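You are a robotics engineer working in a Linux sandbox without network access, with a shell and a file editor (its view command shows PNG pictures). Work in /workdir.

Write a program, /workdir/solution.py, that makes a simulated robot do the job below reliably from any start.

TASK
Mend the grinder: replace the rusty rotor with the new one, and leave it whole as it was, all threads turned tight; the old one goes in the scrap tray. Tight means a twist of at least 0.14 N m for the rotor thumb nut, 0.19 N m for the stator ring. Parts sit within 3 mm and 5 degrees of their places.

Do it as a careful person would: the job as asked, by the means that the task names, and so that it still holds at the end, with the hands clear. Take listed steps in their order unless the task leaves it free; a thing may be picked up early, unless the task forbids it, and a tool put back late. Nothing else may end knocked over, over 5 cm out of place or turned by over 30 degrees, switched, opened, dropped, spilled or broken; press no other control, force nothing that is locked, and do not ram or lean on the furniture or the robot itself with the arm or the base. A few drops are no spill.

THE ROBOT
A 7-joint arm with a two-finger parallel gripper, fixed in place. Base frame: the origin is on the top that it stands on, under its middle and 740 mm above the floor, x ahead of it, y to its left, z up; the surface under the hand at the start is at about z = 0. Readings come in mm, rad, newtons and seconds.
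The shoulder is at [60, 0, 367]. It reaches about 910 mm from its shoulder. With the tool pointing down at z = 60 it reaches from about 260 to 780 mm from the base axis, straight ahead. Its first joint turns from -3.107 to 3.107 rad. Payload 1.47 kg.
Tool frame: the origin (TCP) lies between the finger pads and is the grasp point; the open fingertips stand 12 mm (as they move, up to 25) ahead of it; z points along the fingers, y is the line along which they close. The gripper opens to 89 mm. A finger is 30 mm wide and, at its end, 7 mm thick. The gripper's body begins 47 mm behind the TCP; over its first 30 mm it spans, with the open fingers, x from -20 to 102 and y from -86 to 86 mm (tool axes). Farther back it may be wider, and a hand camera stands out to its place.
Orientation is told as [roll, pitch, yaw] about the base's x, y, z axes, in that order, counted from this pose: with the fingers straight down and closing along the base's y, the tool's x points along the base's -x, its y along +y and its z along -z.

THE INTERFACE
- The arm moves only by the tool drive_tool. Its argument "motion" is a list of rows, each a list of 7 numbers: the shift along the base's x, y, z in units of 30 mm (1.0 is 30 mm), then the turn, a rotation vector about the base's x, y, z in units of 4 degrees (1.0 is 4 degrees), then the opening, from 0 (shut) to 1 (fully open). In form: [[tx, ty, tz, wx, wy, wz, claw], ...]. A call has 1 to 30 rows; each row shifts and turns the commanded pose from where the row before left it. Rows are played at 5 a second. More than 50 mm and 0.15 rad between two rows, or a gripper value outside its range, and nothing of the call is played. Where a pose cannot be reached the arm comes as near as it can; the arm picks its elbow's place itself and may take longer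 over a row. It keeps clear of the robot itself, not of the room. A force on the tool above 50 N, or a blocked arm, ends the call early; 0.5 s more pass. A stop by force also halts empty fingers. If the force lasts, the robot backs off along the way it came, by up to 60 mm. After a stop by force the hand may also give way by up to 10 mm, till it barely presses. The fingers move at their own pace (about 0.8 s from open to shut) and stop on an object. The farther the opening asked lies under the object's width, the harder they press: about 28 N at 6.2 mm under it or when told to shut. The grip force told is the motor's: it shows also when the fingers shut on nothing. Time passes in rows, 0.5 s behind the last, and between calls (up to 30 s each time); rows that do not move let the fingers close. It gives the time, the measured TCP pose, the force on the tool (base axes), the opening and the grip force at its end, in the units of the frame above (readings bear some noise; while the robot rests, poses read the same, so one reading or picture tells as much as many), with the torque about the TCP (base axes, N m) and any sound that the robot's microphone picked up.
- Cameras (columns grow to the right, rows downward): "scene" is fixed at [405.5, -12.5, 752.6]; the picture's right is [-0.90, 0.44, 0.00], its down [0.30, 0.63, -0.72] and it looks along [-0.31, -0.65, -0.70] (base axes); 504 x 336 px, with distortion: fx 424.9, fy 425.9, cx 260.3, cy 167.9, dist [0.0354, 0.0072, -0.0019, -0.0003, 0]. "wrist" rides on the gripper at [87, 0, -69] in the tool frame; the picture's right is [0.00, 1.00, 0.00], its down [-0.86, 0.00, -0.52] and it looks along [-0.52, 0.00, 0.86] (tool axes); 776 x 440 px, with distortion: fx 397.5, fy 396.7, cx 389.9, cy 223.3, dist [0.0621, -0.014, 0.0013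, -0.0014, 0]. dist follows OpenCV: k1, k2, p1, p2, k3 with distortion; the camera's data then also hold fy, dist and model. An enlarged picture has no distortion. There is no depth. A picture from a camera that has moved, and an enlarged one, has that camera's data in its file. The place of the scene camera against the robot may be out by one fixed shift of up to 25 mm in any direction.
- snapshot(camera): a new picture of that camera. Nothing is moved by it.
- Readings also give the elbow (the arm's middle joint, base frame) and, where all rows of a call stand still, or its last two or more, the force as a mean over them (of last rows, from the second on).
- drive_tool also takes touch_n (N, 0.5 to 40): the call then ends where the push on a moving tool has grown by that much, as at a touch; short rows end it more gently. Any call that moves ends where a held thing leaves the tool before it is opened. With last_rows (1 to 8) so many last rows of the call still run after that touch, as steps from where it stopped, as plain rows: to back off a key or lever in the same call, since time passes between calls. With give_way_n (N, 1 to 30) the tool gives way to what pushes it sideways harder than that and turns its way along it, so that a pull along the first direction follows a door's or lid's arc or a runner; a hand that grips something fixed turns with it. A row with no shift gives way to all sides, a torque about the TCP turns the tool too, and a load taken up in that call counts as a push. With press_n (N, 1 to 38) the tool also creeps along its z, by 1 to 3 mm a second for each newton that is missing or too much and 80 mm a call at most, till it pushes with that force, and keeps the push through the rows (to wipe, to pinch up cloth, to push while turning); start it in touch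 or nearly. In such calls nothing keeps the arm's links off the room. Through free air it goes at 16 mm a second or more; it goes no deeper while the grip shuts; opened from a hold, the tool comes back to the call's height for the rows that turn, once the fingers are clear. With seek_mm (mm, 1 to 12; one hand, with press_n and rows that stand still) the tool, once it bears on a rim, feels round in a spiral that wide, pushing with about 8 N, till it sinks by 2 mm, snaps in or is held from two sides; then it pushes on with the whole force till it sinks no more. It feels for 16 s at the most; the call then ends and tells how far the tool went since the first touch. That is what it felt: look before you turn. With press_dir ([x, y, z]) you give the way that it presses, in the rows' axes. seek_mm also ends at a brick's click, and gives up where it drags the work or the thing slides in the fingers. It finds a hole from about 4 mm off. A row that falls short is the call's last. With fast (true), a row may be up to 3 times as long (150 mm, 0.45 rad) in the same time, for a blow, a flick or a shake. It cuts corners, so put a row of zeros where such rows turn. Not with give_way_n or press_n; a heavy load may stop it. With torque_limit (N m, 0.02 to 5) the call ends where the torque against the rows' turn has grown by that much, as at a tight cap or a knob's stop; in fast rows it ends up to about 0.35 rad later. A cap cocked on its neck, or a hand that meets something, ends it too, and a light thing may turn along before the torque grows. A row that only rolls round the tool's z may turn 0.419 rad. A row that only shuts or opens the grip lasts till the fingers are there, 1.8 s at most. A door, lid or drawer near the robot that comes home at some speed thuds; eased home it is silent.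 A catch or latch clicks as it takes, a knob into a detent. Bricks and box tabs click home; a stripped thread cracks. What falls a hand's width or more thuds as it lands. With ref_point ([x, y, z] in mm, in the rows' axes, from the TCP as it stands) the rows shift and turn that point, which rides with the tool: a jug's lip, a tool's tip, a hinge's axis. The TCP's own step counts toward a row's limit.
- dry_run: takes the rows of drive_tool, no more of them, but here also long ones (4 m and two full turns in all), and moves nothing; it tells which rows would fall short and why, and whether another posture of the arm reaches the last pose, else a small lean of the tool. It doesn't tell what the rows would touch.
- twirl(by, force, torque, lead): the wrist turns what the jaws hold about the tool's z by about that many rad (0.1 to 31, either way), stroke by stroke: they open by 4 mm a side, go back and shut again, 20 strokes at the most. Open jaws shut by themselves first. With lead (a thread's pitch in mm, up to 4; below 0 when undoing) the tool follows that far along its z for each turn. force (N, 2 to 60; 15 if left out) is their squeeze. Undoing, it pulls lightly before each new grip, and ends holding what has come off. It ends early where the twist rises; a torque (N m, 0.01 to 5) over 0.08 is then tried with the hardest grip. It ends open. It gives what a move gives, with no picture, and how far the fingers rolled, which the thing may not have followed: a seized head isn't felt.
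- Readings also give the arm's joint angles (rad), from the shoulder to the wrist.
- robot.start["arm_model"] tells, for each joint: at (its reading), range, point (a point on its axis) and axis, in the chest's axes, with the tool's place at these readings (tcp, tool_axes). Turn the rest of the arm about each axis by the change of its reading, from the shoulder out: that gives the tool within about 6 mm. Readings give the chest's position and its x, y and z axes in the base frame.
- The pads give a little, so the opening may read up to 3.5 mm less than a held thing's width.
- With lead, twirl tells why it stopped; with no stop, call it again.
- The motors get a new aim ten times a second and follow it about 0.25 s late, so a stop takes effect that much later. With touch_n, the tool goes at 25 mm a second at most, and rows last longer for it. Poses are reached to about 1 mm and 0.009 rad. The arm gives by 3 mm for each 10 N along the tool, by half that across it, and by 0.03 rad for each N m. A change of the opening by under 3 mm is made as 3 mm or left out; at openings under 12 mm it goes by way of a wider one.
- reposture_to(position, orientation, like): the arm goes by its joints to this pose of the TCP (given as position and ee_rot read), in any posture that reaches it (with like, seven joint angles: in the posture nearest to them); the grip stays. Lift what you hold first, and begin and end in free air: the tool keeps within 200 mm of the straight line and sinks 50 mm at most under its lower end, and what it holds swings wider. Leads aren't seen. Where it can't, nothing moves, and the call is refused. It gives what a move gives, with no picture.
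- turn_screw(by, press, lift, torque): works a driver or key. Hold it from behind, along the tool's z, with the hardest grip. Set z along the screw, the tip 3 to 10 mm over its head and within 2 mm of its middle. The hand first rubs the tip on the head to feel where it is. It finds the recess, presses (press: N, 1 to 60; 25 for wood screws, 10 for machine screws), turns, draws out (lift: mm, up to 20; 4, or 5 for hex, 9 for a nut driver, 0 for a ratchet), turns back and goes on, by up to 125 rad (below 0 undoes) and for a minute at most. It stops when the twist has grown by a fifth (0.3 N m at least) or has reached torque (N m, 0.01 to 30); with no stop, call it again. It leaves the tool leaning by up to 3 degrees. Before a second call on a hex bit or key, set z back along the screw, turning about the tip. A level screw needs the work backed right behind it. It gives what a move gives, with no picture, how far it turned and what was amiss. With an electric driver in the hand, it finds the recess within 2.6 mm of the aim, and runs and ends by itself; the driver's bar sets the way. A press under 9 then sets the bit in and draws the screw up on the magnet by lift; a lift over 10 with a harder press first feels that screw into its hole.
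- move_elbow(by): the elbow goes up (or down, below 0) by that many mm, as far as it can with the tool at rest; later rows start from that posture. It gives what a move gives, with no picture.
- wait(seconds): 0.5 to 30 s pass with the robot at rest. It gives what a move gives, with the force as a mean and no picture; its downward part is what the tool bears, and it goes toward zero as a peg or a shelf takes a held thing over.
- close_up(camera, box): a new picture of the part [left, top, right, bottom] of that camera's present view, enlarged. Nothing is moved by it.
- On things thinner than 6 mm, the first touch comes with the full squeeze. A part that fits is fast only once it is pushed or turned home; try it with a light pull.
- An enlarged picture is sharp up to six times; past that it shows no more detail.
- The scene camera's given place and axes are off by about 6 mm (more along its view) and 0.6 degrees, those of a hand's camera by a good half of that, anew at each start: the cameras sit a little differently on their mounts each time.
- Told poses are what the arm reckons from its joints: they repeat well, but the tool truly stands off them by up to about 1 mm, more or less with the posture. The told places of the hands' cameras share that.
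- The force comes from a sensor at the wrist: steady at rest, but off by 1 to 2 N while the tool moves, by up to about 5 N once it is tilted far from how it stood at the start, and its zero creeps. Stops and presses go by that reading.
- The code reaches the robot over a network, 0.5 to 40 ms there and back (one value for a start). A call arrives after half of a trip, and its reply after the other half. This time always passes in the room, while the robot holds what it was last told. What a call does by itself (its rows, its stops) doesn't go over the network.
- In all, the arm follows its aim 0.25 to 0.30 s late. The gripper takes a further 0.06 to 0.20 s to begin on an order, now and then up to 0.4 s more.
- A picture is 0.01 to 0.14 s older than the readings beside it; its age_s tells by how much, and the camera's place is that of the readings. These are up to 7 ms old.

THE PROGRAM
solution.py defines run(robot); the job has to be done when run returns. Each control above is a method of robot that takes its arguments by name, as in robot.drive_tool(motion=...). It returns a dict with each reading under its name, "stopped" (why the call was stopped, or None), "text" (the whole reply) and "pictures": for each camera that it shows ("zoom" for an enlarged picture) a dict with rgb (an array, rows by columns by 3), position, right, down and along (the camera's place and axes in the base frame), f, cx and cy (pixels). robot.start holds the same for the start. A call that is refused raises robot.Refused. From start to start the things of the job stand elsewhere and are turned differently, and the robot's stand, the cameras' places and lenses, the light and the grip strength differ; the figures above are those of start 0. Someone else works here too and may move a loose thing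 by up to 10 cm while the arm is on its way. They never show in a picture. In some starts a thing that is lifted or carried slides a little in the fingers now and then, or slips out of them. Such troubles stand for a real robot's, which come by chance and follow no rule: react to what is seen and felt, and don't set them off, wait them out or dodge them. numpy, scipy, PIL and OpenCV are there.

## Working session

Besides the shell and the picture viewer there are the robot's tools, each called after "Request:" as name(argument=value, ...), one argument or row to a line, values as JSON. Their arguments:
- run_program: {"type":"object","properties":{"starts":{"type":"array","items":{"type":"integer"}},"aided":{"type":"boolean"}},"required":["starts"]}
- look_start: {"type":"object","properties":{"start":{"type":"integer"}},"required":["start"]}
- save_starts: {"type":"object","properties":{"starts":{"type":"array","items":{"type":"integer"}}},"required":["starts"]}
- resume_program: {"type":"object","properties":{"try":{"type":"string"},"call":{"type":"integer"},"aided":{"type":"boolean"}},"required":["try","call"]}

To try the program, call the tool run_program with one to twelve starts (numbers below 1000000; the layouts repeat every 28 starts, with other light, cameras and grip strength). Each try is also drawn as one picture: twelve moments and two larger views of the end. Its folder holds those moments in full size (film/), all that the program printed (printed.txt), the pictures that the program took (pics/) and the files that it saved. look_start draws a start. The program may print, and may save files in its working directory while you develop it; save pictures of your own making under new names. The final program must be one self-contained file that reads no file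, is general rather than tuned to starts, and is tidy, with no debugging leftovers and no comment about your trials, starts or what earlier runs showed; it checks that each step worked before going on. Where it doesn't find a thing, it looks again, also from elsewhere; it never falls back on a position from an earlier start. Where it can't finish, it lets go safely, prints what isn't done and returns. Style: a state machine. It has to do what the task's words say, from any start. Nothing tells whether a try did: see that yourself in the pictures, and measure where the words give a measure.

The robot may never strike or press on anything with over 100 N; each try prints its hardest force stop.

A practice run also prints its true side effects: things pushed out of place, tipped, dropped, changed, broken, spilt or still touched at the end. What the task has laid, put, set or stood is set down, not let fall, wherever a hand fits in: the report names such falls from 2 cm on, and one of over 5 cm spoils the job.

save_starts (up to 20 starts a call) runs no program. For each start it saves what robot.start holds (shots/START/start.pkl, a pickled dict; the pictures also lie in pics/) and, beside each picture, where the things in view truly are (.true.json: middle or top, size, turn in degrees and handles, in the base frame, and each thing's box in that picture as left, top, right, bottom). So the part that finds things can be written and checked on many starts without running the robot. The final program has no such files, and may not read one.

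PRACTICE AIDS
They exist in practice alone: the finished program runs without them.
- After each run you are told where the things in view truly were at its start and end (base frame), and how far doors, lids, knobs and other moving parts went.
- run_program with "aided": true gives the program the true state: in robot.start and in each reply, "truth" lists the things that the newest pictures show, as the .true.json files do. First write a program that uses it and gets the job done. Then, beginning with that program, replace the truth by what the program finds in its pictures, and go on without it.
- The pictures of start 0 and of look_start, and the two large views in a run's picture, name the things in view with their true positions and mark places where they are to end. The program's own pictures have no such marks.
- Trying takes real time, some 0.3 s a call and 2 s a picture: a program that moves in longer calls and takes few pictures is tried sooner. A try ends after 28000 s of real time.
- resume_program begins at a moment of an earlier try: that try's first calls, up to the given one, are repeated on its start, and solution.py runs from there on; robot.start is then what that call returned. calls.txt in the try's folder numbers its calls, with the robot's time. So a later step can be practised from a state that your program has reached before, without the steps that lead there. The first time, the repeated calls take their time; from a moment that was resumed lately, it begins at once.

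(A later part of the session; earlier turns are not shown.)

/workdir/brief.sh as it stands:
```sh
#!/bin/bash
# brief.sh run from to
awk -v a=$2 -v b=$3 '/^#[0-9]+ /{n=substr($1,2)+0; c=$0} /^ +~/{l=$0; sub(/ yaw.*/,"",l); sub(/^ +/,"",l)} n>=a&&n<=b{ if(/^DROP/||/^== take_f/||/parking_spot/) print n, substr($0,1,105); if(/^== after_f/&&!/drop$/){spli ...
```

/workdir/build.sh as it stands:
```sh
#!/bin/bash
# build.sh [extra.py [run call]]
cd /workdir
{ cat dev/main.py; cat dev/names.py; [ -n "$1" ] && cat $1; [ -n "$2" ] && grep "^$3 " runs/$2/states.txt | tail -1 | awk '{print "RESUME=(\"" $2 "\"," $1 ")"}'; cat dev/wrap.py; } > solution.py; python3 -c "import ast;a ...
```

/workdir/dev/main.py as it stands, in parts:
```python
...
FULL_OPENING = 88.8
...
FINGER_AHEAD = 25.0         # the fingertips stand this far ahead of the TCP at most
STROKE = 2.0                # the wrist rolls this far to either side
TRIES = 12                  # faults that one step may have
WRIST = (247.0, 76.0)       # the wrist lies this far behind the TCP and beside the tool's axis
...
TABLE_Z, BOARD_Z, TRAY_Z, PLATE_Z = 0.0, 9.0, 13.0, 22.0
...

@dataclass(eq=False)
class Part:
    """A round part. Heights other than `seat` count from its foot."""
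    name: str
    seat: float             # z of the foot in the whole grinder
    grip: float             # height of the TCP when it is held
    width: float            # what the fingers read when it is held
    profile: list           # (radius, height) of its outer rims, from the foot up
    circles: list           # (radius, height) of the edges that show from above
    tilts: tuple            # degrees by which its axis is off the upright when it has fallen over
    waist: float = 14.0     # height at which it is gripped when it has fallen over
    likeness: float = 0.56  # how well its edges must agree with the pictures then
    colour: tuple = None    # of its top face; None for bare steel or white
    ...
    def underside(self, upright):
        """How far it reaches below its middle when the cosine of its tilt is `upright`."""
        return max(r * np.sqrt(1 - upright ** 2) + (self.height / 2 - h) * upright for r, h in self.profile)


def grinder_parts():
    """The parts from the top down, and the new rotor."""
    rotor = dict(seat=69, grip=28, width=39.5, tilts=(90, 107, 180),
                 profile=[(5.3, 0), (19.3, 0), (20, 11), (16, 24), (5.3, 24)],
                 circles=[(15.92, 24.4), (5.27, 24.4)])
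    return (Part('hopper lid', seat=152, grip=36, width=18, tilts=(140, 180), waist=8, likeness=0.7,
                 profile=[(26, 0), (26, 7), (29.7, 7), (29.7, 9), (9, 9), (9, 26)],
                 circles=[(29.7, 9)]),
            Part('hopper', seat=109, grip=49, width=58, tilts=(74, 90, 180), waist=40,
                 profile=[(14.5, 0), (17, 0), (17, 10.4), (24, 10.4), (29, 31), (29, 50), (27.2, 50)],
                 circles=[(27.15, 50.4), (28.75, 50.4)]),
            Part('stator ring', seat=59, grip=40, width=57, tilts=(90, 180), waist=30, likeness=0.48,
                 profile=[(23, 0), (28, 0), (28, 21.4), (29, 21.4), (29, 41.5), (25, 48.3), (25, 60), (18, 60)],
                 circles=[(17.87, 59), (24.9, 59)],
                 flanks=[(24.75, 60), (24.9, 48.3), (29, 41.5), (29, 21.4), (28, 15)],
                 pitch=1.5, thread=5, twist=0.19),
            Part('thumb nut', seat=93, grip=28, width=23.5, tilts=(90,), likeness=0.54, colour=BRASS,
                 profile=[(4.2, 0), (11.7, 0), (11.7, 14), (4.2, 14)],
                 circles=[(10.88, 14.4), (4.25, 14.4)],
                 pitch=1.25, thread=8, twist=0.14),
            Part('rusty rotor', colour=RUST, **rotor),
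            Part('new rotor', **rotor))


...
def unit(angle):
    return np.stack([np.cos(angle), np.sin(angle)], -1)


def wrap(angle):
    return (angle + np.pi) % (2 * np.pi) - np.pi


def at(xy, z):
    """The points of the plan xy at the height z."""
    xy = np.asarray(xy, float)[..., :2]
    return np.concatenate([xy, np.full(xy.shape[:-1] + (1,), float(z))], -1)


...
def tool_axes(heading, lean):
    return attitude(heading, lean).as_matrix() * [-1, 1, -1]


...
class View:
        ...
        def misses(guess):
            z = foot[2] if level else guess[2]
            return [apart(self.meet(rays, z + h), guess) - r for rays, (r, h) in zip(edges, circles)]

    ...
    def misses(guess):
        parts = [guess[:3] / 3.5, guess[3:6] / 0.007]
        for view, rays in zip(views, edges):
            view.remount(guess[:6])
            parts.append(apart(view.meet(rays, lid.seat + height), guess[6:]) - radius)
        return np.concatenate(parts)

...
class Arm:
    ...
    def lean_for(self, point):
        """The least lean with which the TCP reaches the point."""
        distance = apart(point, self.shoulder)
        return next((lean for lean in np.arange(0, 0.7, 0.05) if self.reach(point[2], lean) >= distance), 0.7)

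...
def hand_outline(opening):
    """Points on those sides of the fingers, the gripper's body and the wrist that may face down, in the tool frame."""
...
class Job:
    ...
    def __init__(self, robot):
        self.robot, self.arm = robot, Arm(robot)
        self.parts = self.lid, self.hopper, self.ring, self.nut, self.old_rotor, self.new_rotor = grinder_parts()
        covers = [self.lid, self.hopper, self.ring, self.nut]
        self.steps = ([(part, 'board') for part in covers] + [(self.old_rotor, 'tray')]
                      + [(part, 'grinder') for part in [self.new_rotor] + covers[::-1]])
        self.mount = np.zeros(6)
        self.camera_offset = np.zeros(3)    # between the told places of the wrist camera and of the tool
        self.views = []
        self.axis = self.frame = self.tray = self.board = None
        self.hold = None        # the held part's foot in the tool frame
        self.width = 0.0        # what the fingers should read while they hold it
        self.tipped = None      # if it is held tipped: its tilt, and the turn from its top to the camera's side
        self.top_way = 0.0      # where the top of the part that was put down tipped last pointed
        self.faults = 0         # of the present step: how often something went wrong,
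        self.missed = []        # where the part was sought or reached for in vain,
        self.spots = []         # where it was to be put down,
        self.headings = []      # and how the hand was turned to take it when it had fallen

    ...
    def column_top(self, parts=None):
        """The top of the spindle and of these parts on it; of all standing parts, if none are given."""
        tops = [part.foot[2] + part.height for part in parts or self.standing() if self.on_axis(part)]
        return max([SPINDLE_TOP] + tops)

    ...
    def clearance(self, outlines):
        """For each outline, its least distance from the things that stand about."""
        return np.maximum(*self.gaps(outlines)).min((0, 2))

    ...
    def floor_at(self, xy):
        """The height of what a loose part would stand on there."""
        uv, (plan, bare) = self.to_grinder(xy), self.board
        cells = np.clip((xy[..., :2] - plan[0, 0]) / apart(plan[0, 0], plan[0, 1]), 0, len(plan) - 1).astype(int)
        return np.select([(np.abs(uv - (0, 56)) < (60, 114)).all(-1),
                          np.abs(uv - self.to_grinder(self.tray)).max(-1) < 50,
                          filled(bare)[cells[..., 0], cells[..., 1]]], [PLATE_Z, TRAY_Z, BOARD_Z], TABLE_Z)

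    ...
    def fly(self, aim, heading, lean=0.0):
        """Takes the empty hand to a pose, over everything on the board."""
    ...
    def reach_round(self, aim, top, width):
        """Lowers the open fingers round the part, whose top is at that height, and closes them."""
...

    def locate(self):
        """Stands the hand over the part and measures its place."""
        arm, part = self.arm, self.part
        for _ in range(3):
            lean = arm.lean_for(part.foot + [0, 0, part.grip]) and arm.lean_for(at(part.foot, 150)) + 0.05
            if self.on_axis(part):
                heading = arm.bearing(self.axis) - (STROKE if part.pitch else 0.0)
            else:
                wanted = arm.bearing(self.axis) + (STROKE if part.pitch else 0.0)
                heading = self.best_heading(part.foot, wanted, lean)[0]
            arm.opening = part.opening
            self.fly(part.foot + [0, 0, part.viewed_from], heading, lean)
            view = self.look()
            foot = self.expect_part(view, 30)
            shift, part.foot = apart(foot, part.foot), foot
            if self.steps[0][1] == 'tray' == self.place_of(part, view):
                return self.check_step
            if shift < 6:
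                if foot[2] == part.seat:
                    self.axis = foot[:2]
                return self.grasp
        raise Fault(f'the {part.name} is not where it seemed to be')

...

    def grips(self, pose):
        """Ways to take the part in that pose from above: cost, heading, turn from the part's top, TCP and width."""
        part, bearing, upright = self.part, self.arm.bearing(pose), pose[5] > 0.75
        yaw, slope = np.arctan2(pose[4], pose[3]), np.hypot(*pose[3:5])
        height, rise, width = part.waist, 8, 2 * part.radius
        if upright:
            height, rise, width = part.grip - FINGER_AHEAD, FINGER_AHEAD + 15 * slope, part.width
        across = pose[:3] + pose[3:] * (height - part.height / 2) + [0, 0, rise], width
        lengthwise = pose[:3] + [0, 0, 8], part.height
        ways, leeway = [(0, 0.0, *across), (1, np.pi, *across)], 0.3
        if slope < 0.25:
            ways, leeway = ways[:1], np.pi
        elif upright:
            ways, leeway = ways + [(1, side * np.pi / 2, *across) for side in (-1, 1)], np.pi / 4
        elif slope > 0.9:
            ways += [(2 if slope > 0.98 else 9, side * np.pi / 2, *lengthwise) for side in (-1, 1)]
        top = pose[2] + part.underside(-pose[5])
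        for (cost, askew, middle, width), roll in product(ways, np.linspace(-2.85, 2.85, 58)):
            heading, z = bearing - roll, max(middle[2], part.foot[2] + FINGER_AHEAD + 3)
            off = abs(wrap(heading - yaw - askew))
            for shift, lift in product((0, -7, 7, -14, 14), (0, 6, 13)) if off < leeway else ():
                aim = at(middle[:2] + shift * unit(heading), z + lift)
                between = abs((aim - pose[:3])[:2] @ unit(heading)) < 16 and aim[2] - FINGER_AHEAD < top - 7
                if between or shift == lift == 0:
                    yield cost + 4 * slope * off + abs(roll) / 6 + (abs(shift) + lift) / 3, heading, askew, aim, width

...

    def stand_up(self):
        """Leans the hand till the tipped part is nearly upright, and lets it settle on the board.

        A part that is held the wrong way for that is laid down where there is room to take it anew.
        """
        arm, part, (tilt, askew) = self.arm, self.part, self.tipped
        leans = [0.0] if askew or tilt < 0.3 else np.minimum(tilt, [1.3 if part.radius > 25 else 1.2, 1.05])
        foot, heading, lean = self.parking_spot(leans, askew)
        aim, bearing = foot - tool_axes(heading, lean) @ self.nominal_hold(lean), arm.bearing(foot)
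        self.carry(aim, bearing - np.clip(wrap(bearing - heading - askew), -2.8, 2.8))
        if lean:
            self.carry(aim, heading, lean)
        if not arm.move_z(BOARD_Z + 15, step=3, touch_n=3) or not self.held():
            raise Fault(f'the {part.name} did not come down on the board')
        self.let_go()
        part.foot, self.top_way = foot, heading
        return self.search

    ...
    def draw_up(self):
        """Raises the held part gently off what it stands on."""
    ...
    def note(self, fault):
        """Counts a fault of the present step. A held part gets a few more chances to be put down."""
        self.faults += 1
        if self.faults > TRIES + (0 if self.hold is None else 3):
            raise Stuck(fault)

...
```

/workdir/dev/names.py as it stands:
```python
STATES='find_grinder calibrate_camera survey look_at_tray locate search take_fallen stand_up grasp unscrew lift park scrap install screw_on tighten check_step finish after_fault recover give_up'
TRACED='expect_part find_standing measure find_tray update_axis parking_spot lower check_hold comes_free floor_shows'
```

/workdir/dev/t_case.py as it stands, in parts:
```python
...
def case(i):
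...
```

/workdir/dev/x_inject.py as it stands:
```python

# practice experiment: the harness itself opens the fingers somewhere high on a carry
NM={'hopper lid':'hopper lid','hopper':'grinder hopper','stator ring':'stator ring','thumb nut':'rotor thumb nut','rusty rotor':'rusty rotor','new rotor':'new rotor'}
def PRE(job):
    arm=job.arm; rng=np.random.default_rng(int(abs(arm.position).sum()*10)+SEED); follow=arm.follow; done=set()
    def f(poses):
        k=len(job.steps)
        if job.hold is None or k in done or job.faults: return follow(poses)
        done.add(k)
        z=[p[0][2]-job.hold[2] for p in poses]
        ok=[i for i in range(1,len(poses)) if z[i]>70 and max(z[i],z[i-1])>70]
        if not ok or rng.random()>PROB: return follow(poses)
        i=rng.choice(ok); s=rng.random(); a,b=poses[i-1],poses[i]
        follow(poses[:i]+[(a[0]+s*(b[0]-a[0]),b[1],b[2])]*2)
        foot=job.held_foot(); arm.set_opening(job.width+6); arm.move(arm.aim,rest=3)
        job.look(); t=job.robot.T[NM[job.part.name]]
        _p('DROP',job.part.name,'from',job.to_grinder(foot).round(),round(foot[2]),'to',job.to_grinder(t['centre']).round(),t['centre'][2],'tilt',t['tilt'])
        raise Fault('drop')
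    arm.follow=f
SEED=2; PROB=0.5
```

```bash
cd /workdir && for s in 24 25 27 12; do echo "--- $s"; ./brief.sh 037_start$s 0 3000 | cut -c1-190 | head -42; done; grep -n "leaflet" runs/037_start24/log.txt | head -5
```

```text
--- 24
35    . parking_spot (0.00) -> ([406.67, -462.33, 9.0], -1.13, 0.00) 
39 DROP hopper lid from [ 96. -28.] 101 to [ 97. -27.] 22.0 tilt 0
59    . parking_spot (0.00) -> ([406.67, -414.33, 9.0], 0.83, 0.00) 
77    . parking_spot (0.00) -> ([118.67, -574.33, 9.0], -1.27, 0.00) 
81 DROP hopper from [-95.  52.] 95 to [-95.  51.] 34.0 tilt 0
101    . parking_spot (0.00) -> ([150.67, -542.33, 9.0], -2.30, 0.00) 
136    . parking_spot (0.00) -> ([198.67, -670.33, 9.0], 0.83, 0.00) 
195    . parking_spot (0.00) -> ([406.67, -286.33, 9.0], 0.81, 0.00) 
220 DROP rusty rotor from [-171.    2.] 82 to [-182.   33.] 21.0 tilt 180
242 == take_fallen [rusty rotor] [134.88, -640.07, 20.79, 0.0, 0.05, -1.0]
248    . parking_spot [1.2, 1.05] 0.00 -> ([534.67, -318.33, 9.0], 1.11, 1.20) 
276 == take_fallen [rusty rotor] [534.17, -314.93, 28.08, 0.44, 0.84, -0.31]
283    . parking_spot [1.2, 1.05] 0.00 -> ([502.67, -286.33, 9.0], 1.33, 1.20) 
347 DROP thumb nut from [60.  7.] 114 to [71.  7.] 21.0 tilt 90
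369 == take_fallen [thumb nut] [332.86, -479.37, 20.7, 0.74, 0.67, 0.0]
376    . parking_spot [1.2, 1.05] 0.00 -> ([534.67, -318.33, 9.0], 1.11, 1.20) 
468 DROP stator ring from [-105.  -27.] 71 to [-104.  -26.] 39.0 tilt 0
535 DROP hopper from [-89.  77.] 84 to [-90.  78.] 34.0 tilt 0
576 DROP hopper lid from [125.  -5.] 89 to [125.  -5.] 22.0 tilt 0
--- 25
34    . parking_spot (0.00) -> ([441.69, 222.2, 9.0], 0.13, 0.00) 
38 DROP hopper lid from [-71.  34.] 152 to [-69.  39.] 32.0 tilt 31
59 == take_fallen [hopper lid] [490.51, 303.63, 32.71, -0.05, -0.53, 0.85]
65 [hopper lid] the fingers met something on their way round the hopper lid @ [491.2, 305.4, 77.1] ~ hopper lid [491.0, 305.0, 32.0] tilt 31
87 == take_fallen [hopper lid] [490.51, 303.63, 33.27, -0.03, -0.53, 0.85]
92 [hopper lid] the fingers met something on their way round the hopper lid @ [491.1, 305.2, 76.8] ~ hopper lid [491.0, 305.0, 32.0] tilt 31
115 == take_fallen [hopper lid] [490.11, 303.63, 33.32, -0.0, -0.51, 0.86]
121    . parking_spot [0.54, 0.54] 0.00 -> ([585.69, 238.2, 9.0], 0.43, 0.54) 
145    . parking_spot (0.00) -> ([393.69, 206.2, 9.0], 0.15, 0.00) 
162    . parking_spot (0.00) -> ([585.69, 206.2, 9.0], 0.67, 0.00) 
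166 DROP hopper from [-74. -31.] 132 to [-97. -46.] 36.0 tilt 75
187 == take_fallen [hopper] [575.44, 275.98, 36.69, 0.49, -0.83, 0.27]
193    . parking_spot [1.3, 1.05] 0.00 -> ([585.69, 270.2, 9.0], 1.97, 1.30) 
221 == take_fallen [hopper] [585.69, 267.1, 33.6, 0.0, 0.0, 1.0]
229    . parking_spot (0.00) -> ([553.69, 238.2, 9.0], -0.95, 0.00) 
265    . parking_spot (0.00) -> ([409.69, 494.2, 9.0], 1.36, 0.00) 
269 DROP stator ring from [76. 68.] 117 to [143.   4.] 39.0 tilt 180
291 == take_fallen [stator ring] [525.41, 516.99, 39.6, -0.02, 0.0, -1.0]
297    . parking_spot [1.3, 1.05] 0.00 -> ([393.69, 574.2, 9.0], 2.44, 1.05) 
324 == take_fallen [stator ring] [409.66, 560.4, 38.7, -0.77, 0.64, 0.0]
331    . parking_spot (0.00) 3.14 -> ([409.69, 30.2, 9.0], -2.21, 0.00) 
355 == take_fallen [stator ring] [410.56, 29.3, 37.79, -0.59, -0.81, 0.04]
362    . parking_spot [1.3, 1.05] 0.00 -> ([457.69, 254.2, 9.0], 1.57, 1.05) 
389    . parking_spot (0.00) -> ([553.69, 478.2, 9.0], 1.67, 0.00) 
446    . parking_spot (0.00) -> ([409.69, 494.2, 9.0], 1.76, 0.00) 
470 DROP rusty rotor from [-84.  -8.] 97 to [-87.  -1.] 21.0 tilt 0
512 DROP new rotor from [25.  4.] 116 to [157.  29.] 21.0 tilt 0
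555 DROP thumb nut from [72. 63.] 117 to [127.  61.] 21.0 tilt 90
577 == take_fallen [thumb nut] [467.6, 500.57, 21.1, 0.03, 1.0, 0.0]
583    . parking_spot [1.2, 1.05] 0.00 -> ([569.69, 14.2, 9.0], 1.93, 1.20) 
614 [thumb nut] the thumb nut is upside down and slides over its thread @ [529.4, 374.2, 121.3] ~ rotor thumb nut [530.0, 374.0, 101.0] tilt 180
616    . parking_spot [1.2, 1.05] 0.00 -> ([393.69, 606.2, 9.0], 2.27, 1.05) 
643 == take_fallen [thumb nut] [396.79, 609.1, 20.35, 0.68, -0.73, 0.02]
649    . parking_spot (0.00) 3.14 -> ([441.69, 574.2, 9.0], -1.82, 0.00) 
650 [thumb nut] stopped in row 20: the held thing left the tool; the commanded pose is no @ [440.3, 575.5, 64.9] ~ rotor thumb nut [463.0, 568.0, 21.0] tilt 90
671 == take_fallen [thumb nut] [462.29, 567.05, 21.8, -0.57, -0.82, 0.05]
677    . parking_spot [1.2, 1.05] 0.00 -> ([425.69, 286.2, 9.0], 1.66, 1.05) 
699 [thumb nut] the thumb nut is not where it was left @ #699 snapshot wrist ] ~ rotor thumb nut [427.0, 282.0, 16.0] tilt 180
720 == take_fallen [thumb nut] [425.89, 280.9, 15.4, 0.08, -0.01, 1.0]
726 [thumb nut] the fingers missed the thumb nut @ [425.5, 281.5, 37.8] ~ rotor thumb nut [496.0, 240.0, 16.0] tilt 180
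748 [thumb nut] stopped in row 6: the held thing left the tool; the commanded pose is now @ [503.0, 257.9, 100.7] ~ rotor thumb nut [496.0, 238.0, 16.0] tilt 180
774 [thumb nut] the thumb nut is upside down and slides over its thread @ [530.6, 373.9, 122.6] ~ rotor thumb nut [530.0, 374.0, 102.0] tilt 180
--- 27
34    . parking_spot (0.00) -> ([258.15, -594.91, 9.0], -1.05, 0.00) 
51    . parking_spot (0.00) -> ([386.15, -578.91, 9.0], -1.06, 0.00) 
55 DROP hopper from [-37. -20.] 132 to [-187.   11.] 36.0 tilt 74
76 == take_fallen [hopper] [319.28, -661.93, 36.49, -0.77, 0.57, 0.28]
83    . parking_spot [1.29, 1.05] 0.00 -> ([290.15, -370.91, 9.0], -2.02, 1.29) 
108    . parking_spot (0.00) -> ([242.15, -354.91, 9.0], 1.50, 0.00) 
145    . parking_spot (0.00) -> ([386.15, -610.91, 9.0], -0.28, 0.00) 
149 DROP stator ring from [-81. -34.] 110 to [-163.  -75.] 39.0 tilt 180
170 == take_fallen [stator ring] [405.89, -638.16, 39.5, -0.02, 0.0, -1.0]
174 [stator ring] a pose is out of reach @ [405.5, -636.9, 72.2] ~ stator ring [406.0, -638.0, 39.0] tilt 180
196 == take_fallen [stator ring] [406.29, -638.16, 39.9, 0.0, 0.0, -1.0]
200 [stator ring] a pose is out of reach @ [405.2, -635.6, 60.3] ~ stator ring [406.0, -638.0, 39.0] tilt 180
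221 == take_fallen [stator ring] [406.29, -638.16, 38.7, 0.0, 0.0, -1.0]
226 [stator ring] a pose is out of reach @ [405.7, -636.7, 71.1] ~ stator ring [406.0, -638.0, 39.0] tilt 180
249 == take_fallen [stator ring] [406.19, -638.16, 39.4, -0.02, 0.0, -1.0]
254 [stator ring] a pose is out of reach @ [405.3, -635.9, 70.3] ~ stator ring [406.0, -638.0, 39.0] tilt 180
275 == take_fallen [stator ring] [406.19, -638.06, 38.8, 0.0, 0.02, -1.0]
279 [stator ring] a pose is out of reach @ [404.9, -635.2, 57.7] ~ stator ring [406.0, -638.0, 39.0] tilt 180
300 == take_fallen [stator ring] [405.79, -638.16, 39.01, -0.02, 0.0, -1.0]
304 [stator ring] a pose is out of reach @ [404.5, -635.7, 76.5] ~ stator ring [406.0, -638.0, 39.0] tilt 180
--- 12
36    . parking_spot (0.00) -> ([634.76, 273.64, 9.0], 0.64, 0.00) 
53    . parking_spot (0.00) -> ([458.76, 273.64, 9.0], 0.00, 0.00) 
90    . parking_spot (0.00) -> ([554.76, 289.64, 9.0], 3.33, 0.00) 
94 DROP stator ring from [-64.   7.] 120 to [-143.   48.] 39.0 tilt 180
117 == take_fallen [stator ring] [529.7, 283.94, 39.0, -0.03, -0.01, -1.0]
124    . parking_spot [1.3, 1.05] 0.00 -> ([586.76, 337.64, 9.0], 1.57, 1.05) 
151 == take_fallen [stator ring] [575.86, 309.94, 38.4, 0.24, 0.97, 0.02]
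159    . parking_spot (0.00) 3.14 -> ([442.76, 97.64, 9.0], -2.05, 0.00) 
185 == take_fallen [stator ring] [446.25, 95.14, 38.0, -0.45, -0.89, 0.02]
191    . parking_spot (0.00) 3.14 -> ([442.76, 161.64, 9.0], -1.60, 0.00) 
214 == take_fallen [stator ring] [442.65, 162.04, 38.5, -0.02, -1.0, 0.03]
221    . parking_spot (0.00) 3.14 -> ([474.76, 81.64, 9.0], -2.11, 0.00) 
244 == take_fallen [stator ring] [473.35, 81.44, 38.0, -0.51, -0.86, 0.02]
251    . parking_spot [1.3, 1.05] 0.00 -> ([538.76, 321.64, 9.0], 1.99, 1.05) 
278    . parking_spot (0.00) -> ([522.76, 321.64, 9.0], -1.79, 0.00) 
334    . parking_spot (0.00) -> ([634.76, 81.64, 9.0], 2.54, 0.00) 
338 DROP thumb nut from [-77. -31.] 113 to [-94. -33.] 16.0 tilt 180
358    . parking_spot (0.00) -> ([442.76, 97.64, 9.0], -0.55, 0.00) 
388 DROP rusty rotor from [-142.   -4.] 79 to [-142.   -5.] 21.0 tilt 0
447 DROP thumb nut from [-128.   24.] 82 to [-132.   23.] 16.0 tilt 180
469 [thumb nut] stopped in row 23: the held thing left the tool; the commanded pose is no @ [575.2, 368.7, 140.3] ~ rotor thumb nut [570.0, 284.0, 16.0] tilt 180
496 [thumb nut] the thumb nut is upside down and slides over its thread @ [579.4, 426.5, 121.6] ~ rotor thumb nut [580.0, 426.0, 100.0] tilt 180
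497    . parking_spot [1.2, 1.05] 0.00 -> ([618.76, 65.64, 9.0], 1.82, 1.20) 
524 == take_fallen [thumb nut] [616.66, 71.04, 21.36, 0.23, -0.97, 0.0]
531    . parking_spot [1.2, 1.05] 0.00 -> ([650.76, 353.64, 9.0], 1.74, 1.20) 
669 DROP hopper from [-70.  51.] 123 to [-104.   47.] 36.0 tilt 74
690 == take_fallen [hopper] [531.64, 321.8, 37.31, -0.01, -0.96, 0.29]
697    . parking_spot [1.27, 1.05] 0.00 -> ([474.76, 321.64, 9.0], 1.66, 1.27) 
703 [hopper] stopped in row 4: the arm was blocked; the commanded pose is now the measure @ [474.8, 312.7, 219.0] ~ grinder hopper [474.0, 318.0, 34.0] tilt 0
729 == take_fallen [hopper] [473.3, 319.24, 34.9, -0.0, 0.0, 1.0]
735    . parking_spot (0.00) 0.00 -> ([506.76, 289.64, 9.0], -1.02, 0.00) 
504:      ~ grinder leaflet [61.0, -300.0, 133.0] tilt 0 yaw 47.0 rel [-439.7, -2.5, 68.5]
```

```bash
cd /workdir && sed -n 470,506p runs/037_start24/log.txt | cut -c1-210; grep -n "elbow" runs/037_start24/calls.txt | head -3; ls runs/037_start24 runs/037_start24/film
```

```text
#264 dr26 t409 [561.9, -276.4, 250.1] [0.0, -0.007, -2.035] F [0.5, -0.2, -0.2] Tz 0.01 j [-0.7, 0.4, 0.2, 1.7, -0.1, 1.0, -1.5] w 60.0 0 
#265 dr2 t410 [562.0, -276.6, 250.2] [0.0, -0.007, -2.038] F [0.4, -0.18, -0.12] Tz 0.01 j [-0.7, 0.4, 0.2, 1.7, -0.1, 1.0, -1.5] w 60.0 0 
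   . settle 1 [0.72, -0.61, 0.2]
#266 snapshot wrist 
   . find_standing (., ., .) [534.67, -318.33] -> None 
   . best_pose rusty rotor 158654 (0.65, [534.17, -315.33, 26.33, 0.47, 0.82, -0.32]) 6.6s
   . best_pose rusty rotor 0 (0.00, None) 0.2s
#267 dr13 t421 [543.9, -322.7, 152.4] [0.002, -0.003, 2.554] F [0.5, -0.2, 0.2] Tz 0.01 j [-0.5, 0.6, -0.1, 1.8, 0.1, 0.8, -0.0] w 60.0 0 
#268 dr2 t422 [544.1, -322.4, 152.6] [0.002, -0.002, 2.555] F [0.5, -0.16, 0.14] Tz 0.01 j [-0.5, 0.6, -0.1, 1.8, 0.1, 0.8, -0.0] w 60.0 0 
#269 dr2 t423 [543.8, -321.3, 154.0] [0.002, -0.002, 2.556] F [0.4, -0.3, 0.1] Tz 0.01 j [-0.5, 0.6, -0.1, 1.8, 0.1, 0.8, -0.0] w 60.0 0 
   . settle 2 [0.3, 0.22, 1.0]
#270 snapshot wrist 
#271 dr13 t426 [527.8, -323.2, 153.3] [0.002, -0.005, 0.937] F [0.4, 0.0, 0.1] Tz 0.01 j [-0.3, 0.6, -0.4, 1.8, 0.3, 0.8, 1.4] w 60.0 0 
#272 dr2 t427 [527.5, -323.6, 153.3] [0.002, -0.005, 0.941] F [0.4, -0.07, 0.22] Tz 0.01 j [-0.3, 0.6, -0.4, 1.8, 0.3, 0.8, 1.4] w 60.0 0 
   . settle 1 [-0.2, 0.87, 0.3]
#273 snapshot wrist 
#274 dr25 t432 [539.9, -305.5, 152.6] [-0.002, -0.004, -2.099] F [0.3, -0.3, 0.0] Tz 0.0 j [-0.8, 0.6, 0.2, 1.8, -0.2, 0.8, -1.5] w 60.0 0 
#275 dr2 t434 [539.9, -305.4, 153.0] [0.0, -0.003, -2.103] F [0.25, -0.22, -0.07] Tz 0.01 j [-0.8, 0.6, 0.2, 1.8, -0.2, 0.8, -1.5] w 60.0 0 
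   . settle 1 [-0.19, 0.42, 0.0]
#276 snapshot wrist 
   . best_pose rusty rotor 2255 (0.66, [534.17, -314.93, 28.08, 0.44, 0.84, -0.31]) 1.3s
== take_fallen [rusty rotor] [534.17, -314.93, 28.08, 0.44, 0.84, -0.31]
#277 dr1 t436 [535.1, -312.3, 148.8] [0.0, -0.002, -2.077] F [0.4, 0.1, 0.1] Tz 0.01 j [-0.8, 0.6, 0.2, 1.8, -0.2, 0.8, -1.5] w 55.9 0 
#278 dr2 t437 [535.0, -312.4, 148.9] [-0.002, -0.004, -2.077] F [0.31, 0.03, -0.02] Tz 0.01 j [-0.8, 0.6, 0.2, 1.8, -0.2, 0.8, -1.5] w 55.9 0 
#279 dr2 t438 [535.0, -313.5, 147.5] [0.0, -0.004, -2.077] F [0.4, -0.1, 0.0] Tz 0.0 j [-0.8, 0.6, 0.2, 1.8, -0.2, 0.8, -1.5] w 55.9 0 
   . settle 2 [-0.05, -0.26, -0.5]
#280 dr2 t438 [535.6, -314.6, 91.8] [-0.002, -0.004, -2.079] F [0.7, 0.2, 0.2] Tz 0.0 j [-0.8, 0.7, 0.2, 1.8, -0.2, 0.7, -1.5] w 55.9 0 
#281 dr11 t441 [535.8, -313.6, 36.8] [-0.002, -0.004, -2.077] F [0.2, -0.3, 0.0] Tz 0.01 j [-0.8, 0.8, 0.2, 1.8, -0.2, 0.6, -1.5] w 55.9 0 
#282 dr1 t443 [535.1, -313.5, 36.6] [-0.004, -0.003, -2.077] F [-0.03, -0.18, 0.2] Tz 0.01 j [-0.8, 0.8, 0.2, 1.8, -0.2, 0.6, -1.5] w 39.6 28 
#283 dr2 t444 [534.7, -313.9, 44.2] [-0.004, -0.003, -2.077] F [0.4, -0.4, -1.5] Tz 0.0 j [-0.8, 0.8, 0.2, 1.8, -0.2, 0.6, -1.5] w 39.6 28 
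      ~ rusty rotor [533.0, -316.0, 36.0] tilt 107 yaw 150.0 rel [-1.7, -2.1, -8.2]
== stand_up [rusty rotor]
   . parking_spot [1.2, 1.05] 0.00 -> ([502.67, -286.33, 9.0], 1.33, 1.20) 
#284 dr7 t447 [500.7, -297.5, 64.5] [-0.003, 0.002, -1.817] F [0.4, -0.1, -1.6] Tz 0.0 j [-0.8, 0.7, 0.2, 2.0, -0.3, 0.6, -1.7] w 39.6 27 
      ~ grinder leaflet [61.0, -300.0, 133.0] tilt 0 yaw 47.0 rel [-439.7, -2.5, 68.5]
      ~ rusty rotor [500.0, -299.0, 56.0] tilt 107 yaw 165.0 rel [-0.7, -1.5, -8.5]
#285 dr11 t450 [500.2, -298.0, 68.6] [0.014, 1.199, -1.803] F [0.4, -0.3, -1.8] Tz 0.13 j [-1.3, 1.4, 0.6, 1.1, 0.2, 1.6, -2.3] w 39.6 28 
21:21 20.1 s move_elbow
441:441 714.0 s move_elbow
runs/037_start24:
calls.txt
film
film.png
log.txt
pics
printed.txt
solution.py
states.txt

runs/037_start24/film:
00_0s.png
01_33s.png
02_67s.png
03_115s.png
04_164s.png
05_233s.png
06_329s.png
07_455s.png
08_594s.png
09_734s.png
10_866s.png
11_961s.png
```

View /workdir/runs/037_start24/film.png

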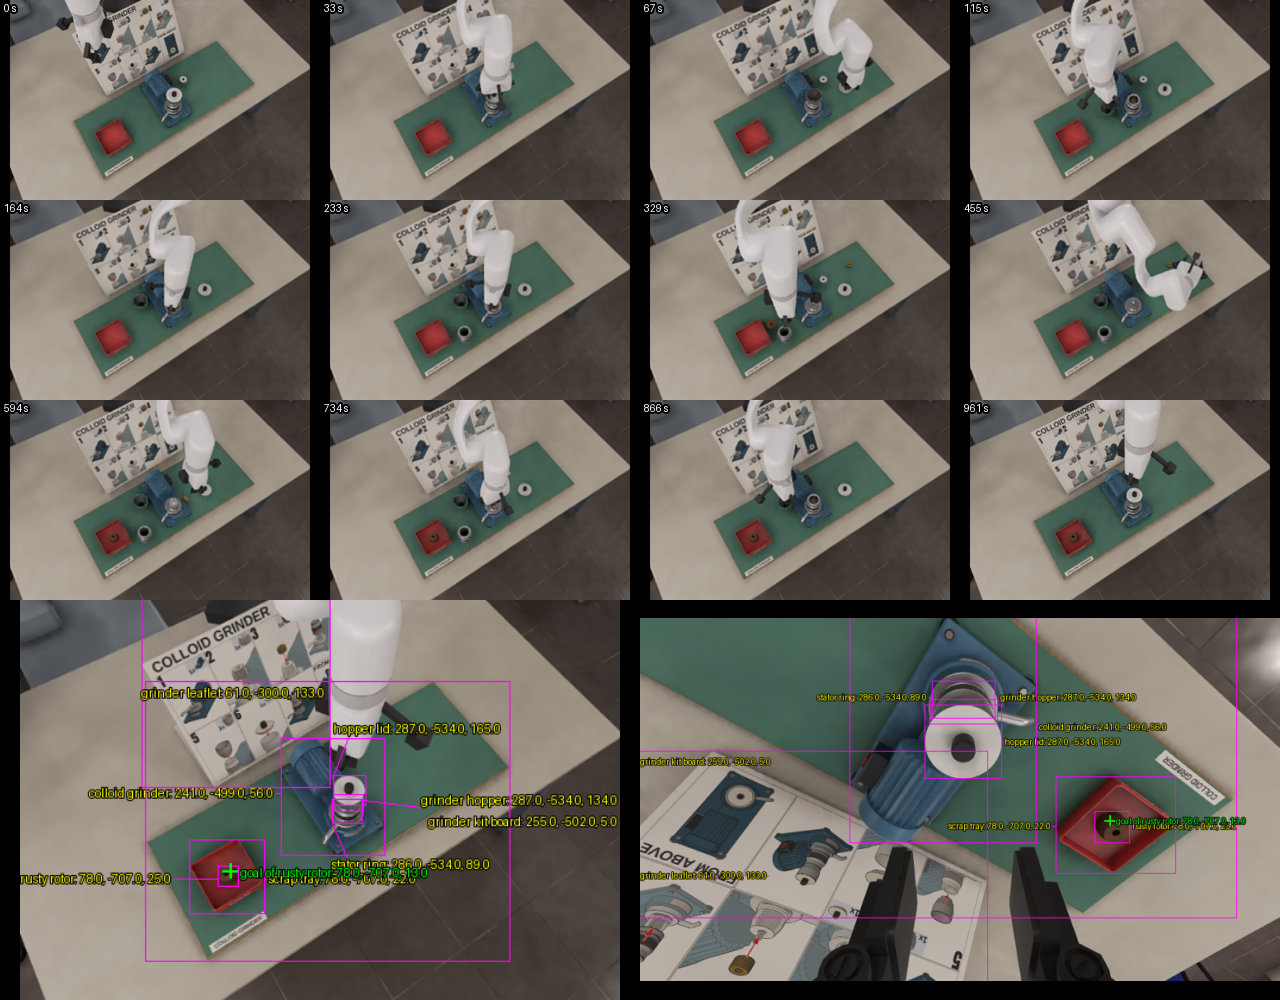

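```bash
cd /workdir && grep -H "~ grinder leaflet" runs/*/log.txt | cut -c1-140 | awk -F: '{c[$1]++; if(c[$1]<=3)print}' | head -30; grep -n "^#2[2-6][0-9] dr\|^#2[2-6][0-9] re" runs/037_start24/log.txt | cut -c1-150 | awk 'NR%1==0' | head -40
```

```text
runs/037_start24/log.txt:      ~ grinder leaflet [61.0, -300.0, 133.0] tilt 0 yaw 47.0 rel [-439.7, -2.5, 68.5]
403:#221 dr1 t315 [164.9, -654.0, 110.7] [-0.002, 0.002, 1.707] F [0.39, -0.03, -0.1] Tz 0.0 j [-1.5, 0.9, 0.1, 1.3, -0.1, 0.9, 0.1] w 59.2 0 
404:#222 dr3 t316 [165.0, -654.3, 155.4] [-0.002, 0.002, 1.707] F [0.4, -0.4, -0.1] Tz 0.01 j [-1.5, 0.9, 0.1, 1.3, -0.1, 1.0, 0.1] w 59.2 0 
406:#223 dr3 t317 [165.2, -653.8, 250.9] [-0.002, 0.002, 1.707] F [0.5, -0.3, 0.1] Tz 0.0 j [-1.5, 0.7, 0.1, 1.2, -0.1, 1.2, 0.1] w 59.2 0 
407:#224 dr2 t318 [172.5, -703.1, 250.7] [0.002, 0.047, 1.729] F [0.5, -0.2, 0.0] Tz 0.01 j [-1.4, 1.0, 0.1, 0.8, -0.1, 1.3, 0.0] w 59.2 0 
408:#225 dr2 t319 [172.7, -703.3, 250.2] [0.004, 0.049, 1.729] F [0.26, -0.06, -0.03] Tz 0.0 j [-1.4, 1.0, 0.1, 0.8, -0.1, 1.3, 0.0] w 59.2 0 
411:#227 dr13 t322 [115.5, -660.0, 249.6] [-0.004, 0.0, 0.056] F [0.4, -0.2, -0.1] Tz 0.01 j [-1.4, 0.8, -0.2, 1.2, 0.1, 1.2, 1.5] w 59.2 0 
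412:#228 dr2 t323 [115.6, -659.8, 250.6] [-0.003, 0.0, 0.059] F [0.49, -0.2, -0.17] Tz 0.01 j [-1.4, 0.8, -0.2, 1.2, 0.1, 1.2, 1.5] w 59.2 0 
415:#230 dr26 t329 [213.8, -643.9, 250.1] [0.0, -0.002, -2.876] F [0.3, 0.1, 0.1] Tz 0.01 j [-1.6, 0.8, 0.4, 1.2, -0.3, 1.2, -1.4] w 59.2 0 
416:#231 dr2 t330 [214.1, -643.8, 250.4] [0.0, -0.002, -2.878] F [0.38, -0.21, 0.07] Tz 0.0 j [-1.6, 0.8, 0.4, 1.2, -0.3, 1.2, -1.4] w 59.2 0 
422:#233 dr14 t349 [136.0, -651.2, 154.1] [-0.004, 0.0, 1.69] F [0.4, -0.2, 0.1] Tz 0.0 j [-1.5, 0.8, 0.1, 1.3, -0.1, 1.0, 0.0] w 59.2 0 
423:#234 dr2 t350 [136.1, -651.2, 154.2] [-0.002, 0.0, 1.693] F [0.41, -0.26, 0.01] Tz 0.0 j [-1.5, 0.8, 0.1, 1.3, -0.1, 1.0, 0.0] w 59.2 0 
424:#235 dr2 t350 [136.1, -651.2, 152.0] [-0.002, 0.0, 1.693] F [0.4, -0.3, -0.2] Tz 0.0 j [-1.5, 0.8, 0.1, 1.3, -0.1, 1.0, 0.0] w 59.2 0 
427:#237 dr13 t354 [122.8, -640.7, 152.5] [-0.002, -0.004, 0.072] F [0.4, -0.3, -0.2] Tz 0.01 j [-1.3, 0.8, -0.2, 1.4, 0.2, 1.0, 1.5] w 59.2 0 
428:#238 dr2 t355 [123.2, -640.7, 152.4] [-0.002, -0.003, 0.075] F [0.35, -0.34, -0.29] Tz 0.0 j [-1.3, 0.8, -0.2, 1.4, 0.2, 1.0, 1.5] w 59.2 0 
431:#240 dr25 t360 [145.2, -638.4, 152.2] [-0.003, 0.003, -2.974] F [0.1, -0.4, -0.4] Tz 0.0 j [-1.7, 0.8, 0.4, 1.4, -0.4, 1.0, -1.4] w 59.2 0 
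432:#241 dr2 t361 [145.6, -638.4, 152.4] [-0.002, 0.0, -2.975] F [0.45, -0.17, -0.16] Tz 0.01 j [-1.7, 0.8, 0.4, 1.4, -0.4, 1.0, -1.4] w 59.2 0 
437:#243 dr2 t364 [134.8, -639.6, 150.1] [-0.002, 0.0, -2.748] F [0.5, -0.1, -0.2] Tz 0.0 j [-1.8, 0.8, 0.4, 1.4, -0.4, 1.0, -1.6] w 55.9 0 
438:#244 dr2 t365 [134.9, -639.8, 148.0] [-0.002, 0.0, -2.749] F [0.4, -0.3, -0.1] Tz 0.01 j [-1.8, 0.8, 0.4, 1.4, -0.4, 1.0, -1.6] w 55.9 0 
440:#245 dr2 t366 [134.6, -639.4, 75.3] [-0.002, 0.0, -2.749] F [0.3, 0.0, -0.4] Tz 0.0 j [-1.7, 1.0, 0.4, 1.4, -0.4, 0.9, -1.6] w 55.9 0 
441:#246 dr8 t368 [134.4, -640.1, 36.9] [0.0, 0.0, -2.749] F [0.2, -0.1, -0.1] Tz 0.01 j [-1.7, 1.1, 0.4, 1.4, -0.4, 0.8, -1.6] w 55.9 0 
442:#247 dr1 t370 [134.5, -640.3, 37.1] [0.0, 0.0, -2.749] F [0.34, -0.18, 0.09] Tz 0.0 j [-1.7, 1.1, 0.4, 1.4, -0.4, 0.8, -1.6] w 39.1 27 
443:#248 dr2 t371 [134.7, -639.5, 44.2] [0.0, 0.0, -2.749] F [0.5, -0.3, -2.0] Tz 0.01 j [-1.7, 1.0, 0.4, 1.4, -0.4, 0.8, -1.6] w 39.1 28 
447:#249 dr30 t379 [452.7, -443.8, 65.1] [0.0, -0.003, -2.229] F [0.4, 0.2, -1.9] Tz 0.01 j [-1.3, 0.9, 0.5, 1.7, -0.6, 0.8, -1.4] w 39.1 27 
449:#250 dr8 t381 [529.1, -328.2, 64.6] [-0.002, -0.003, -2.033] F [0.3, -0.1, -2.0] Tz 0.01 j [-1.1, 0.8, 0.5, 1.8, -0.6, 0.7, -1.3] w 39.1 28 
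451:#251 dr11 t384 [529.1, -328.0, 67.7] [-0.007, 1.201, -2.039] F [0.7, -0.1, -1.8] Tz 0.16 j [-1.5, 1.6, 1.0, 1.1, -0.0, 1.4, -2.1] w 39.1 27 
453:#252 dr15 t387 [529.4, -329.1, 33.6] [-0.009, 1.201, -2.04] F [0.0, -0.1, 0.3] Tz 0.15 j [-1.4, 1.6, 1.0, 1.0, -0.0, 1.4, -2.1] w 39.1 27 stopped 
455:#253 dr1 t388 [529.1, -328.0, 33.6] [-0.009, 1.201, -2.04] F [0.44, -0.24, 0.04] Tz 0.15 j [-1.4, 1.6, 1.0, 1.0, -0.0, 1.4, -2.1] w 60.0 0 
457:#254 dr3 t390 [529.0, -328.3, 78.6] [-0.009, 1.201, -2.04] F [0.2, 0.0, -0.3] Tz 0.1 j [-1.5, 1.5, 1.0, 1.1, -0.0, 1.4, -2.0] w 60.0 0 
459:#255 dr5 t391 [528.9, -327.7, 250.3] [-0.011, 1.199, -2.042] F [0.2, -0.1, -0.1] Tz 0.11 j [-1.6, 1.3, 1.1, 1.3, 0.1, 1.4, -1.9] w 60.0 0 
460:#256 dr4 t392 [529.2, -328.0, 380.1] [-0.009, 1.199, -2.04] F [0.5, -0.1, -0.1] Tz 0.14 j [-1.6, 1.1, 1.2, 1.2, 0.2, 1.6, -1.7] w 60.0 0 
461:#257 re t395 [469.5, -285.9, 379.6] [0.0, 0.002, 2.529] F [0.5, -0.1, -0.3] Tz 0.01 j [-0.6, 0.1, -0.0, 1.8, 0.0, 1.3, 0.0] w 60.0 0 
462:#258 dr4 t397 [576.5, -347.6, 251.6] [-0.002, -0.004, 2.553] F [0.3, -0.1, -0.5] Tz 0.0 j [-0.6, 0.6, -0.0, 1.4, 0.0, 1.1, -0.0] w 60.0 0 
463:#259 dr2 t399 [576.2, -346.3, 250.6] [-0.002, -0.004, 2.553] F [0.31, -0.04, -0.37] Tz 0.01 j [-0.6, 0.6, -0.0, 1.4, 0.0, 1.1, -0.0] w 60.0 0 
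466:#261 dr13 t402 [505.4, -359.3, 250.1] [-0.001, -0.005, 0.869] F [0.5, 0.0, -0.1] Tz 0.01 j [-0.4, 0.4, -0.3, 1.7, 0.2, 1.0, 1.5] w 60.0 0 
467:#262 dr2 t403 [505.4, -359.2, 249.9] [-0.001, -0.005, 0.867] F [0.54, -0.01, -0.14] Tz 0.01 j [-0.4, 0.4, -0.3, 1.7, 0.2, 1.0, 1.5] w 60.0 0 
470:#264 dr26 t409 [561.9, -276.4, 250.1] [0.0, -0.007, -2.035] F [0.5, -0.2, -0.2] Tz 0.01 j [-0.7, 0.4, 0.2, 1.7, -0.1, 1.0, -1.5] w 60.0 0 
471:#265 dr2 t410 [562.0, -276.6, 250.2] [0.0, -0.007, -2.038] F [0.4, -0.18, -0.12] Tz 0.01 j [-0.7, 0.4, 0.2, 1.7, -0.1, 1.0, -1.5] w 60.0 0 
477:#267 dr13 t421 [543.9, -322.7, 152.4] [0.002, -0.003, 2.554] F [0.5, -0.2, 0.2] Tz 0.01 j [-0.5, 0.6, -0.1, 1.8, 0.1, 0.8, -0.0] w 60.0 0 
478:#268 dr2 t422 [544.1, -322.4, 152.6] [0.002, -0.002, 2.555] F [0.5, -0.16, 0.14] Tz 0.01 j [-0.5, 0.6, -0.1, 1.8, 0.1, 0.8, -0.0] w 60.0 0 
479:#269 dr2 t423 [543.8, -321.3, 154.0] [0.002, -0.002, 2.556] F [0.4, -0.3, 0.1] Tz 0.01 j [-0.5, 0.6, -0.1, 1.8, 0.1, 0.8, -0.0] w 60.0 0 
```

```bash
cd /workdir && python3 - <<'E'
s=open('dev/main.py').read()
def rep(a,b):
    global s
    assert s.count(a)==1,a
    s=s.replace(a,b)
rep("TRIES = 12                  #","TRIES = 20                  #")
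rep('''def grinder_parts():''','''@dataclass
class Grip:
    """A way to take a fallen part."""
    cost: float
    aim: np.ndarray
    heading: float
    askew: float            # the turn from the part's top to the camera's side of the hand
    width: float
    opening: float


def grinder_parts():''')
rep('''    def locate(self):
        """Stands the hand over the part and measures its place."""
        arm, part = self.arm, self.part
        for _ in range(3):
            lean = arm.lean_for(part.foot + [0, 0, part.grip]) and arm.lean_for(at(part.foot, 150)) + 0.05
''','''    def lean_to_reach(self):
        """The lean that the hand needs at the part in work; 0 if it gets there upright."""
        arm, part = self.arm, self.part
        return arm.lean_for(at(part.foot, 150)) + 0.05 if arm.lean_for(part.foot + [0, 0, part.grip]) else 0.0

    def locate(self):
        """Stands the hand over the part and measures its place."""
        arm, part = self.arm, self.part
        for _ in range(3):
            lean = self.lean_to_reach()
''')
old=s[s.index("    def grips(self, pose):"):s.index("    def stand_up(self):")]
new='''    def grips(self, pose, lean):
        """The ways to take the part in that pose from above. A leaning hand has only one heading."""
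        part, bearing, upright = self.part, self.arm.bearing(pose), pose[5] > 0.75
        yaw, slope = np.arctan2(pose[4], pose[3]), np.hypot(*pose[3:5])
        height, rise, width = part.waist, 8, 2 * part.radius
        if upright:
            height, rise, width = part.grip - FINGER_AHEAD, FINGER_AHEAD + 15 * slope, part.width
        across = pose[:3] + pose[3:] * (height - part.height / 2) + [0, 0, rise], width
        lengthwise = pose[:3] + [0, 0, 8], part.height
        ways, leeway = [(0, 0.0, *across), (1, np.pi, *across)], np.pi / 2 if lean else 0.3
        if slope < 0.25:
            ways, leeway = ways[:1], np.pi
        elif upright:
            ways, leeway = ways + [(1, side * np.pi / 2, *across) for side in (-1, 1)], np.pi / 4
        elif slope > 0.9:
            ways += [(2 if slope > 0.98 else 9, side * np.pi / 2, *lengthwise) for side in (-1, 1)]
        lowest = part.foot[2] + FINGER_AHEAD + 3 + 15 * np.sin(lean)
        highest = pose[2] + part.underside(-pose[5]) + FINGER_AHEAD - 7
        for (cost, askew, middle, width), roll in product(ways, [0.0] if lean else np.linspace(-2.85, 2.85, 58)):
            heading = bearing - roll
            if (off := abs(wrap(heading - yaw - askew))) > leeway:
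                continue
            off *= slope >= 0.25
            opening = min(width + 16 + 0.6 * width * off * slope, FULL_OPENING)
            for shift, lift in product((0, -7, 7, -14, 14), (0, 6, 13)):
                aim = at(middle[:2] + shift * unit(heading), max(middle[2], lowest) + lift)
                if shift == lift == 0 or (abs((aim - pose[:3])[:2] @ unit(heading)) < 16 and aim[2] < highest):
                    extra = 6 * slope * off + abs(roll) / 6 + (abs(shift) + lift) / 3
                    yield Grip(cost + extra, aim, heading, askew, width, opening)

    def best_grip(self, pose, lean):
        """The handiest grip that has room and has not failed before."""
        def cost(grip):
            outline = grip.aim + hand_outline(grip.opening) @ tool_axes(grip.heading, lean).T
            room = self.clearance(outline[None])[0]
            failed = np.sum(np.cos(np.subtract(self.headings, grip.heading)) > 0.9)
            return grip.cost + max(4 - room, 0) + 20 * (room < 0) + 5 * failed

        return min(self.grips(pose, lean), key=cost)

    def take_fallen(self, pose):
        """Grips a part that has fallen: across its axis, with the camera at its top end, if there is room."""
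        arm, part = self.arm, self.part
        if part is self.nut and pose[5] < 0.75 and pose[3:] @ (*unit(self.top_way), 3) < 0:     # its ends look alike
            pose[3:] *= -1
        part.foot = at(pose, max(pose[2] - part.underside(pose[5]), self.floor_at(pose)))
        if self.steps[0][1] == 'tray' and self.floor_at(pose) == TRAY_Z > part.foot[2] - 5:
            return self.end_step
        self.note(f'the {part.name} does not stand up')
        if pose[5] > 0.99 and part.foot[2] < self.floor_at(pose) + 4 and not self.misses(part.foot):
            part.foot[2] = self.floor_at(pose)
            return self.locate
        lean, top = self.lean_to_reach(), pose[2] + part.underside(-pose[5])
        grip = self.best_grip(pose, lean)
        self.headings.append(grip.heading)
        arm.opening = grip.opening
        self.fly(at(grip.aim, max(top + 70, self.column_top() + 45)), grip.heading, lean)
        self.reach_round(grip.aim, top + 5, grip.width)
        self.tipped = np.arccos(pose[5]) + lean, grip.askew
        self.draw_up()
        self.headings = []
        return self.stand_up

'''
rep(old,new)
rep("self.headings = []      # and how the hand was turned to take it when it had fallen","self.headings = []      # and the headings with which the hand did not get it when it had fallen")
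open('dev/main.py','w').write(s)
E
awk 'length>120{print NR": "length}' dev/main.py | tr '\n' ' '
cat > /tmp/dbg2.py <<'E'
exec(open('dev/t_case.py').read())
class A(Arm):
    def __init__(s): pass
c,vs,job,part=case(40)
job.arm=A(); job.arm.shoulder=c['state']['arm']['shoulder']; job.arm.heading=0; job.headings=[]
for lean in (0,.2):
  for ax in [np.r_[unit(y),0] for y in np.arange(0,3.2,.8)]+[(0,0,1),(0,0,-1),(0,.5,.866)]:
    pose=np.r_[c['truth'][0],ax]; part.foot=at(pose,9); t=time.time()
    g=job.best_grip(pose,lean); print(np.round(ax,1),'cost %.1f h %.1f askew %.1f'%(g.cost,g.heading,g.askew),(g.aim-pose[:3]).round(),g.width,round(g.opening),round(time.time()-t,2))
E
python3 /tmp/dbg2.py; ./build.sh dev/x_inject.py;  grep -n "begin_step\|^== locate" runs/037_start27/log.txt | head -3; cut -d' ' -f1 runs/037_start27/states.txt | tr '\n' ' '
```

```text
[1. 0. 0.] cost 5.5 h 1.4 askew 1.6 [ 1.  7. 16.] 14.0 31 0.24
[0.7 0.7 0. ] cost 4.1 h 1.0 askew 0.0 [ 8. 11. 16.] 23.4 43 0.21
[-0.  1.  0.] cost 1.4 h 1.4 askew 0.0 [-0.  7. 16.] 23.4 42 0.24
[-0.7  0.7  0. ] cost 8.3 h 1.0 askew -1.6 [ 7. 12. 16.] 14.0 32 0.22
[0 0 1] cost 2.7 h 1.4 askew 0.0 [ 1.  7. 21.] 23.5 40 0.22
[ 0  0 -1] cost 2.7 h 1.4 askew 0.0 [ 1.  7. 16.] 23.4 39 0.43
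[0.  0.5 0.9] cost 2.9 h 1.5 askew 0.0 [ 0.  5. 29.] 23.5 40 0.22
[1. 0. 0.] cost 7.4 h -1.0 askew -1.6 [ 0.  0. 25.] 14.0 35 0.01
[0.7 0.7 0. ] cost 5.4 h -1.0 askew -1.6 [ 0.  0. 25.] 14.0 32 0.02
[-0.  1.  0.] cost 8.5 h -1.0 askew 3.1 [-4. 13. 25.] 23.4 47 0.01
[-0.7  0.7  0. ] cost 4.6 h -1.0 askew 3.1 [-5.  5. 25.] 23.4 43 0.01
[0 0 1] cost 0.0 h -1.0 askew 0.0 [ 0.  0. 21.] 23.5 40 0.0
[ 0  0 -1] cost 2.0 h -1.0 askew 0.0 [ 0.  0. 25.] 23.4 39 0.01
[0.  0.5 0.9] cost 2.7 h -1.0 askew 3.1 [ 0. -2. 29.] 23.5 43 0.0
34:== locate [hopper lid]
71:== locate [hopper]
172:== locate [hopper]
26 42 116 
```

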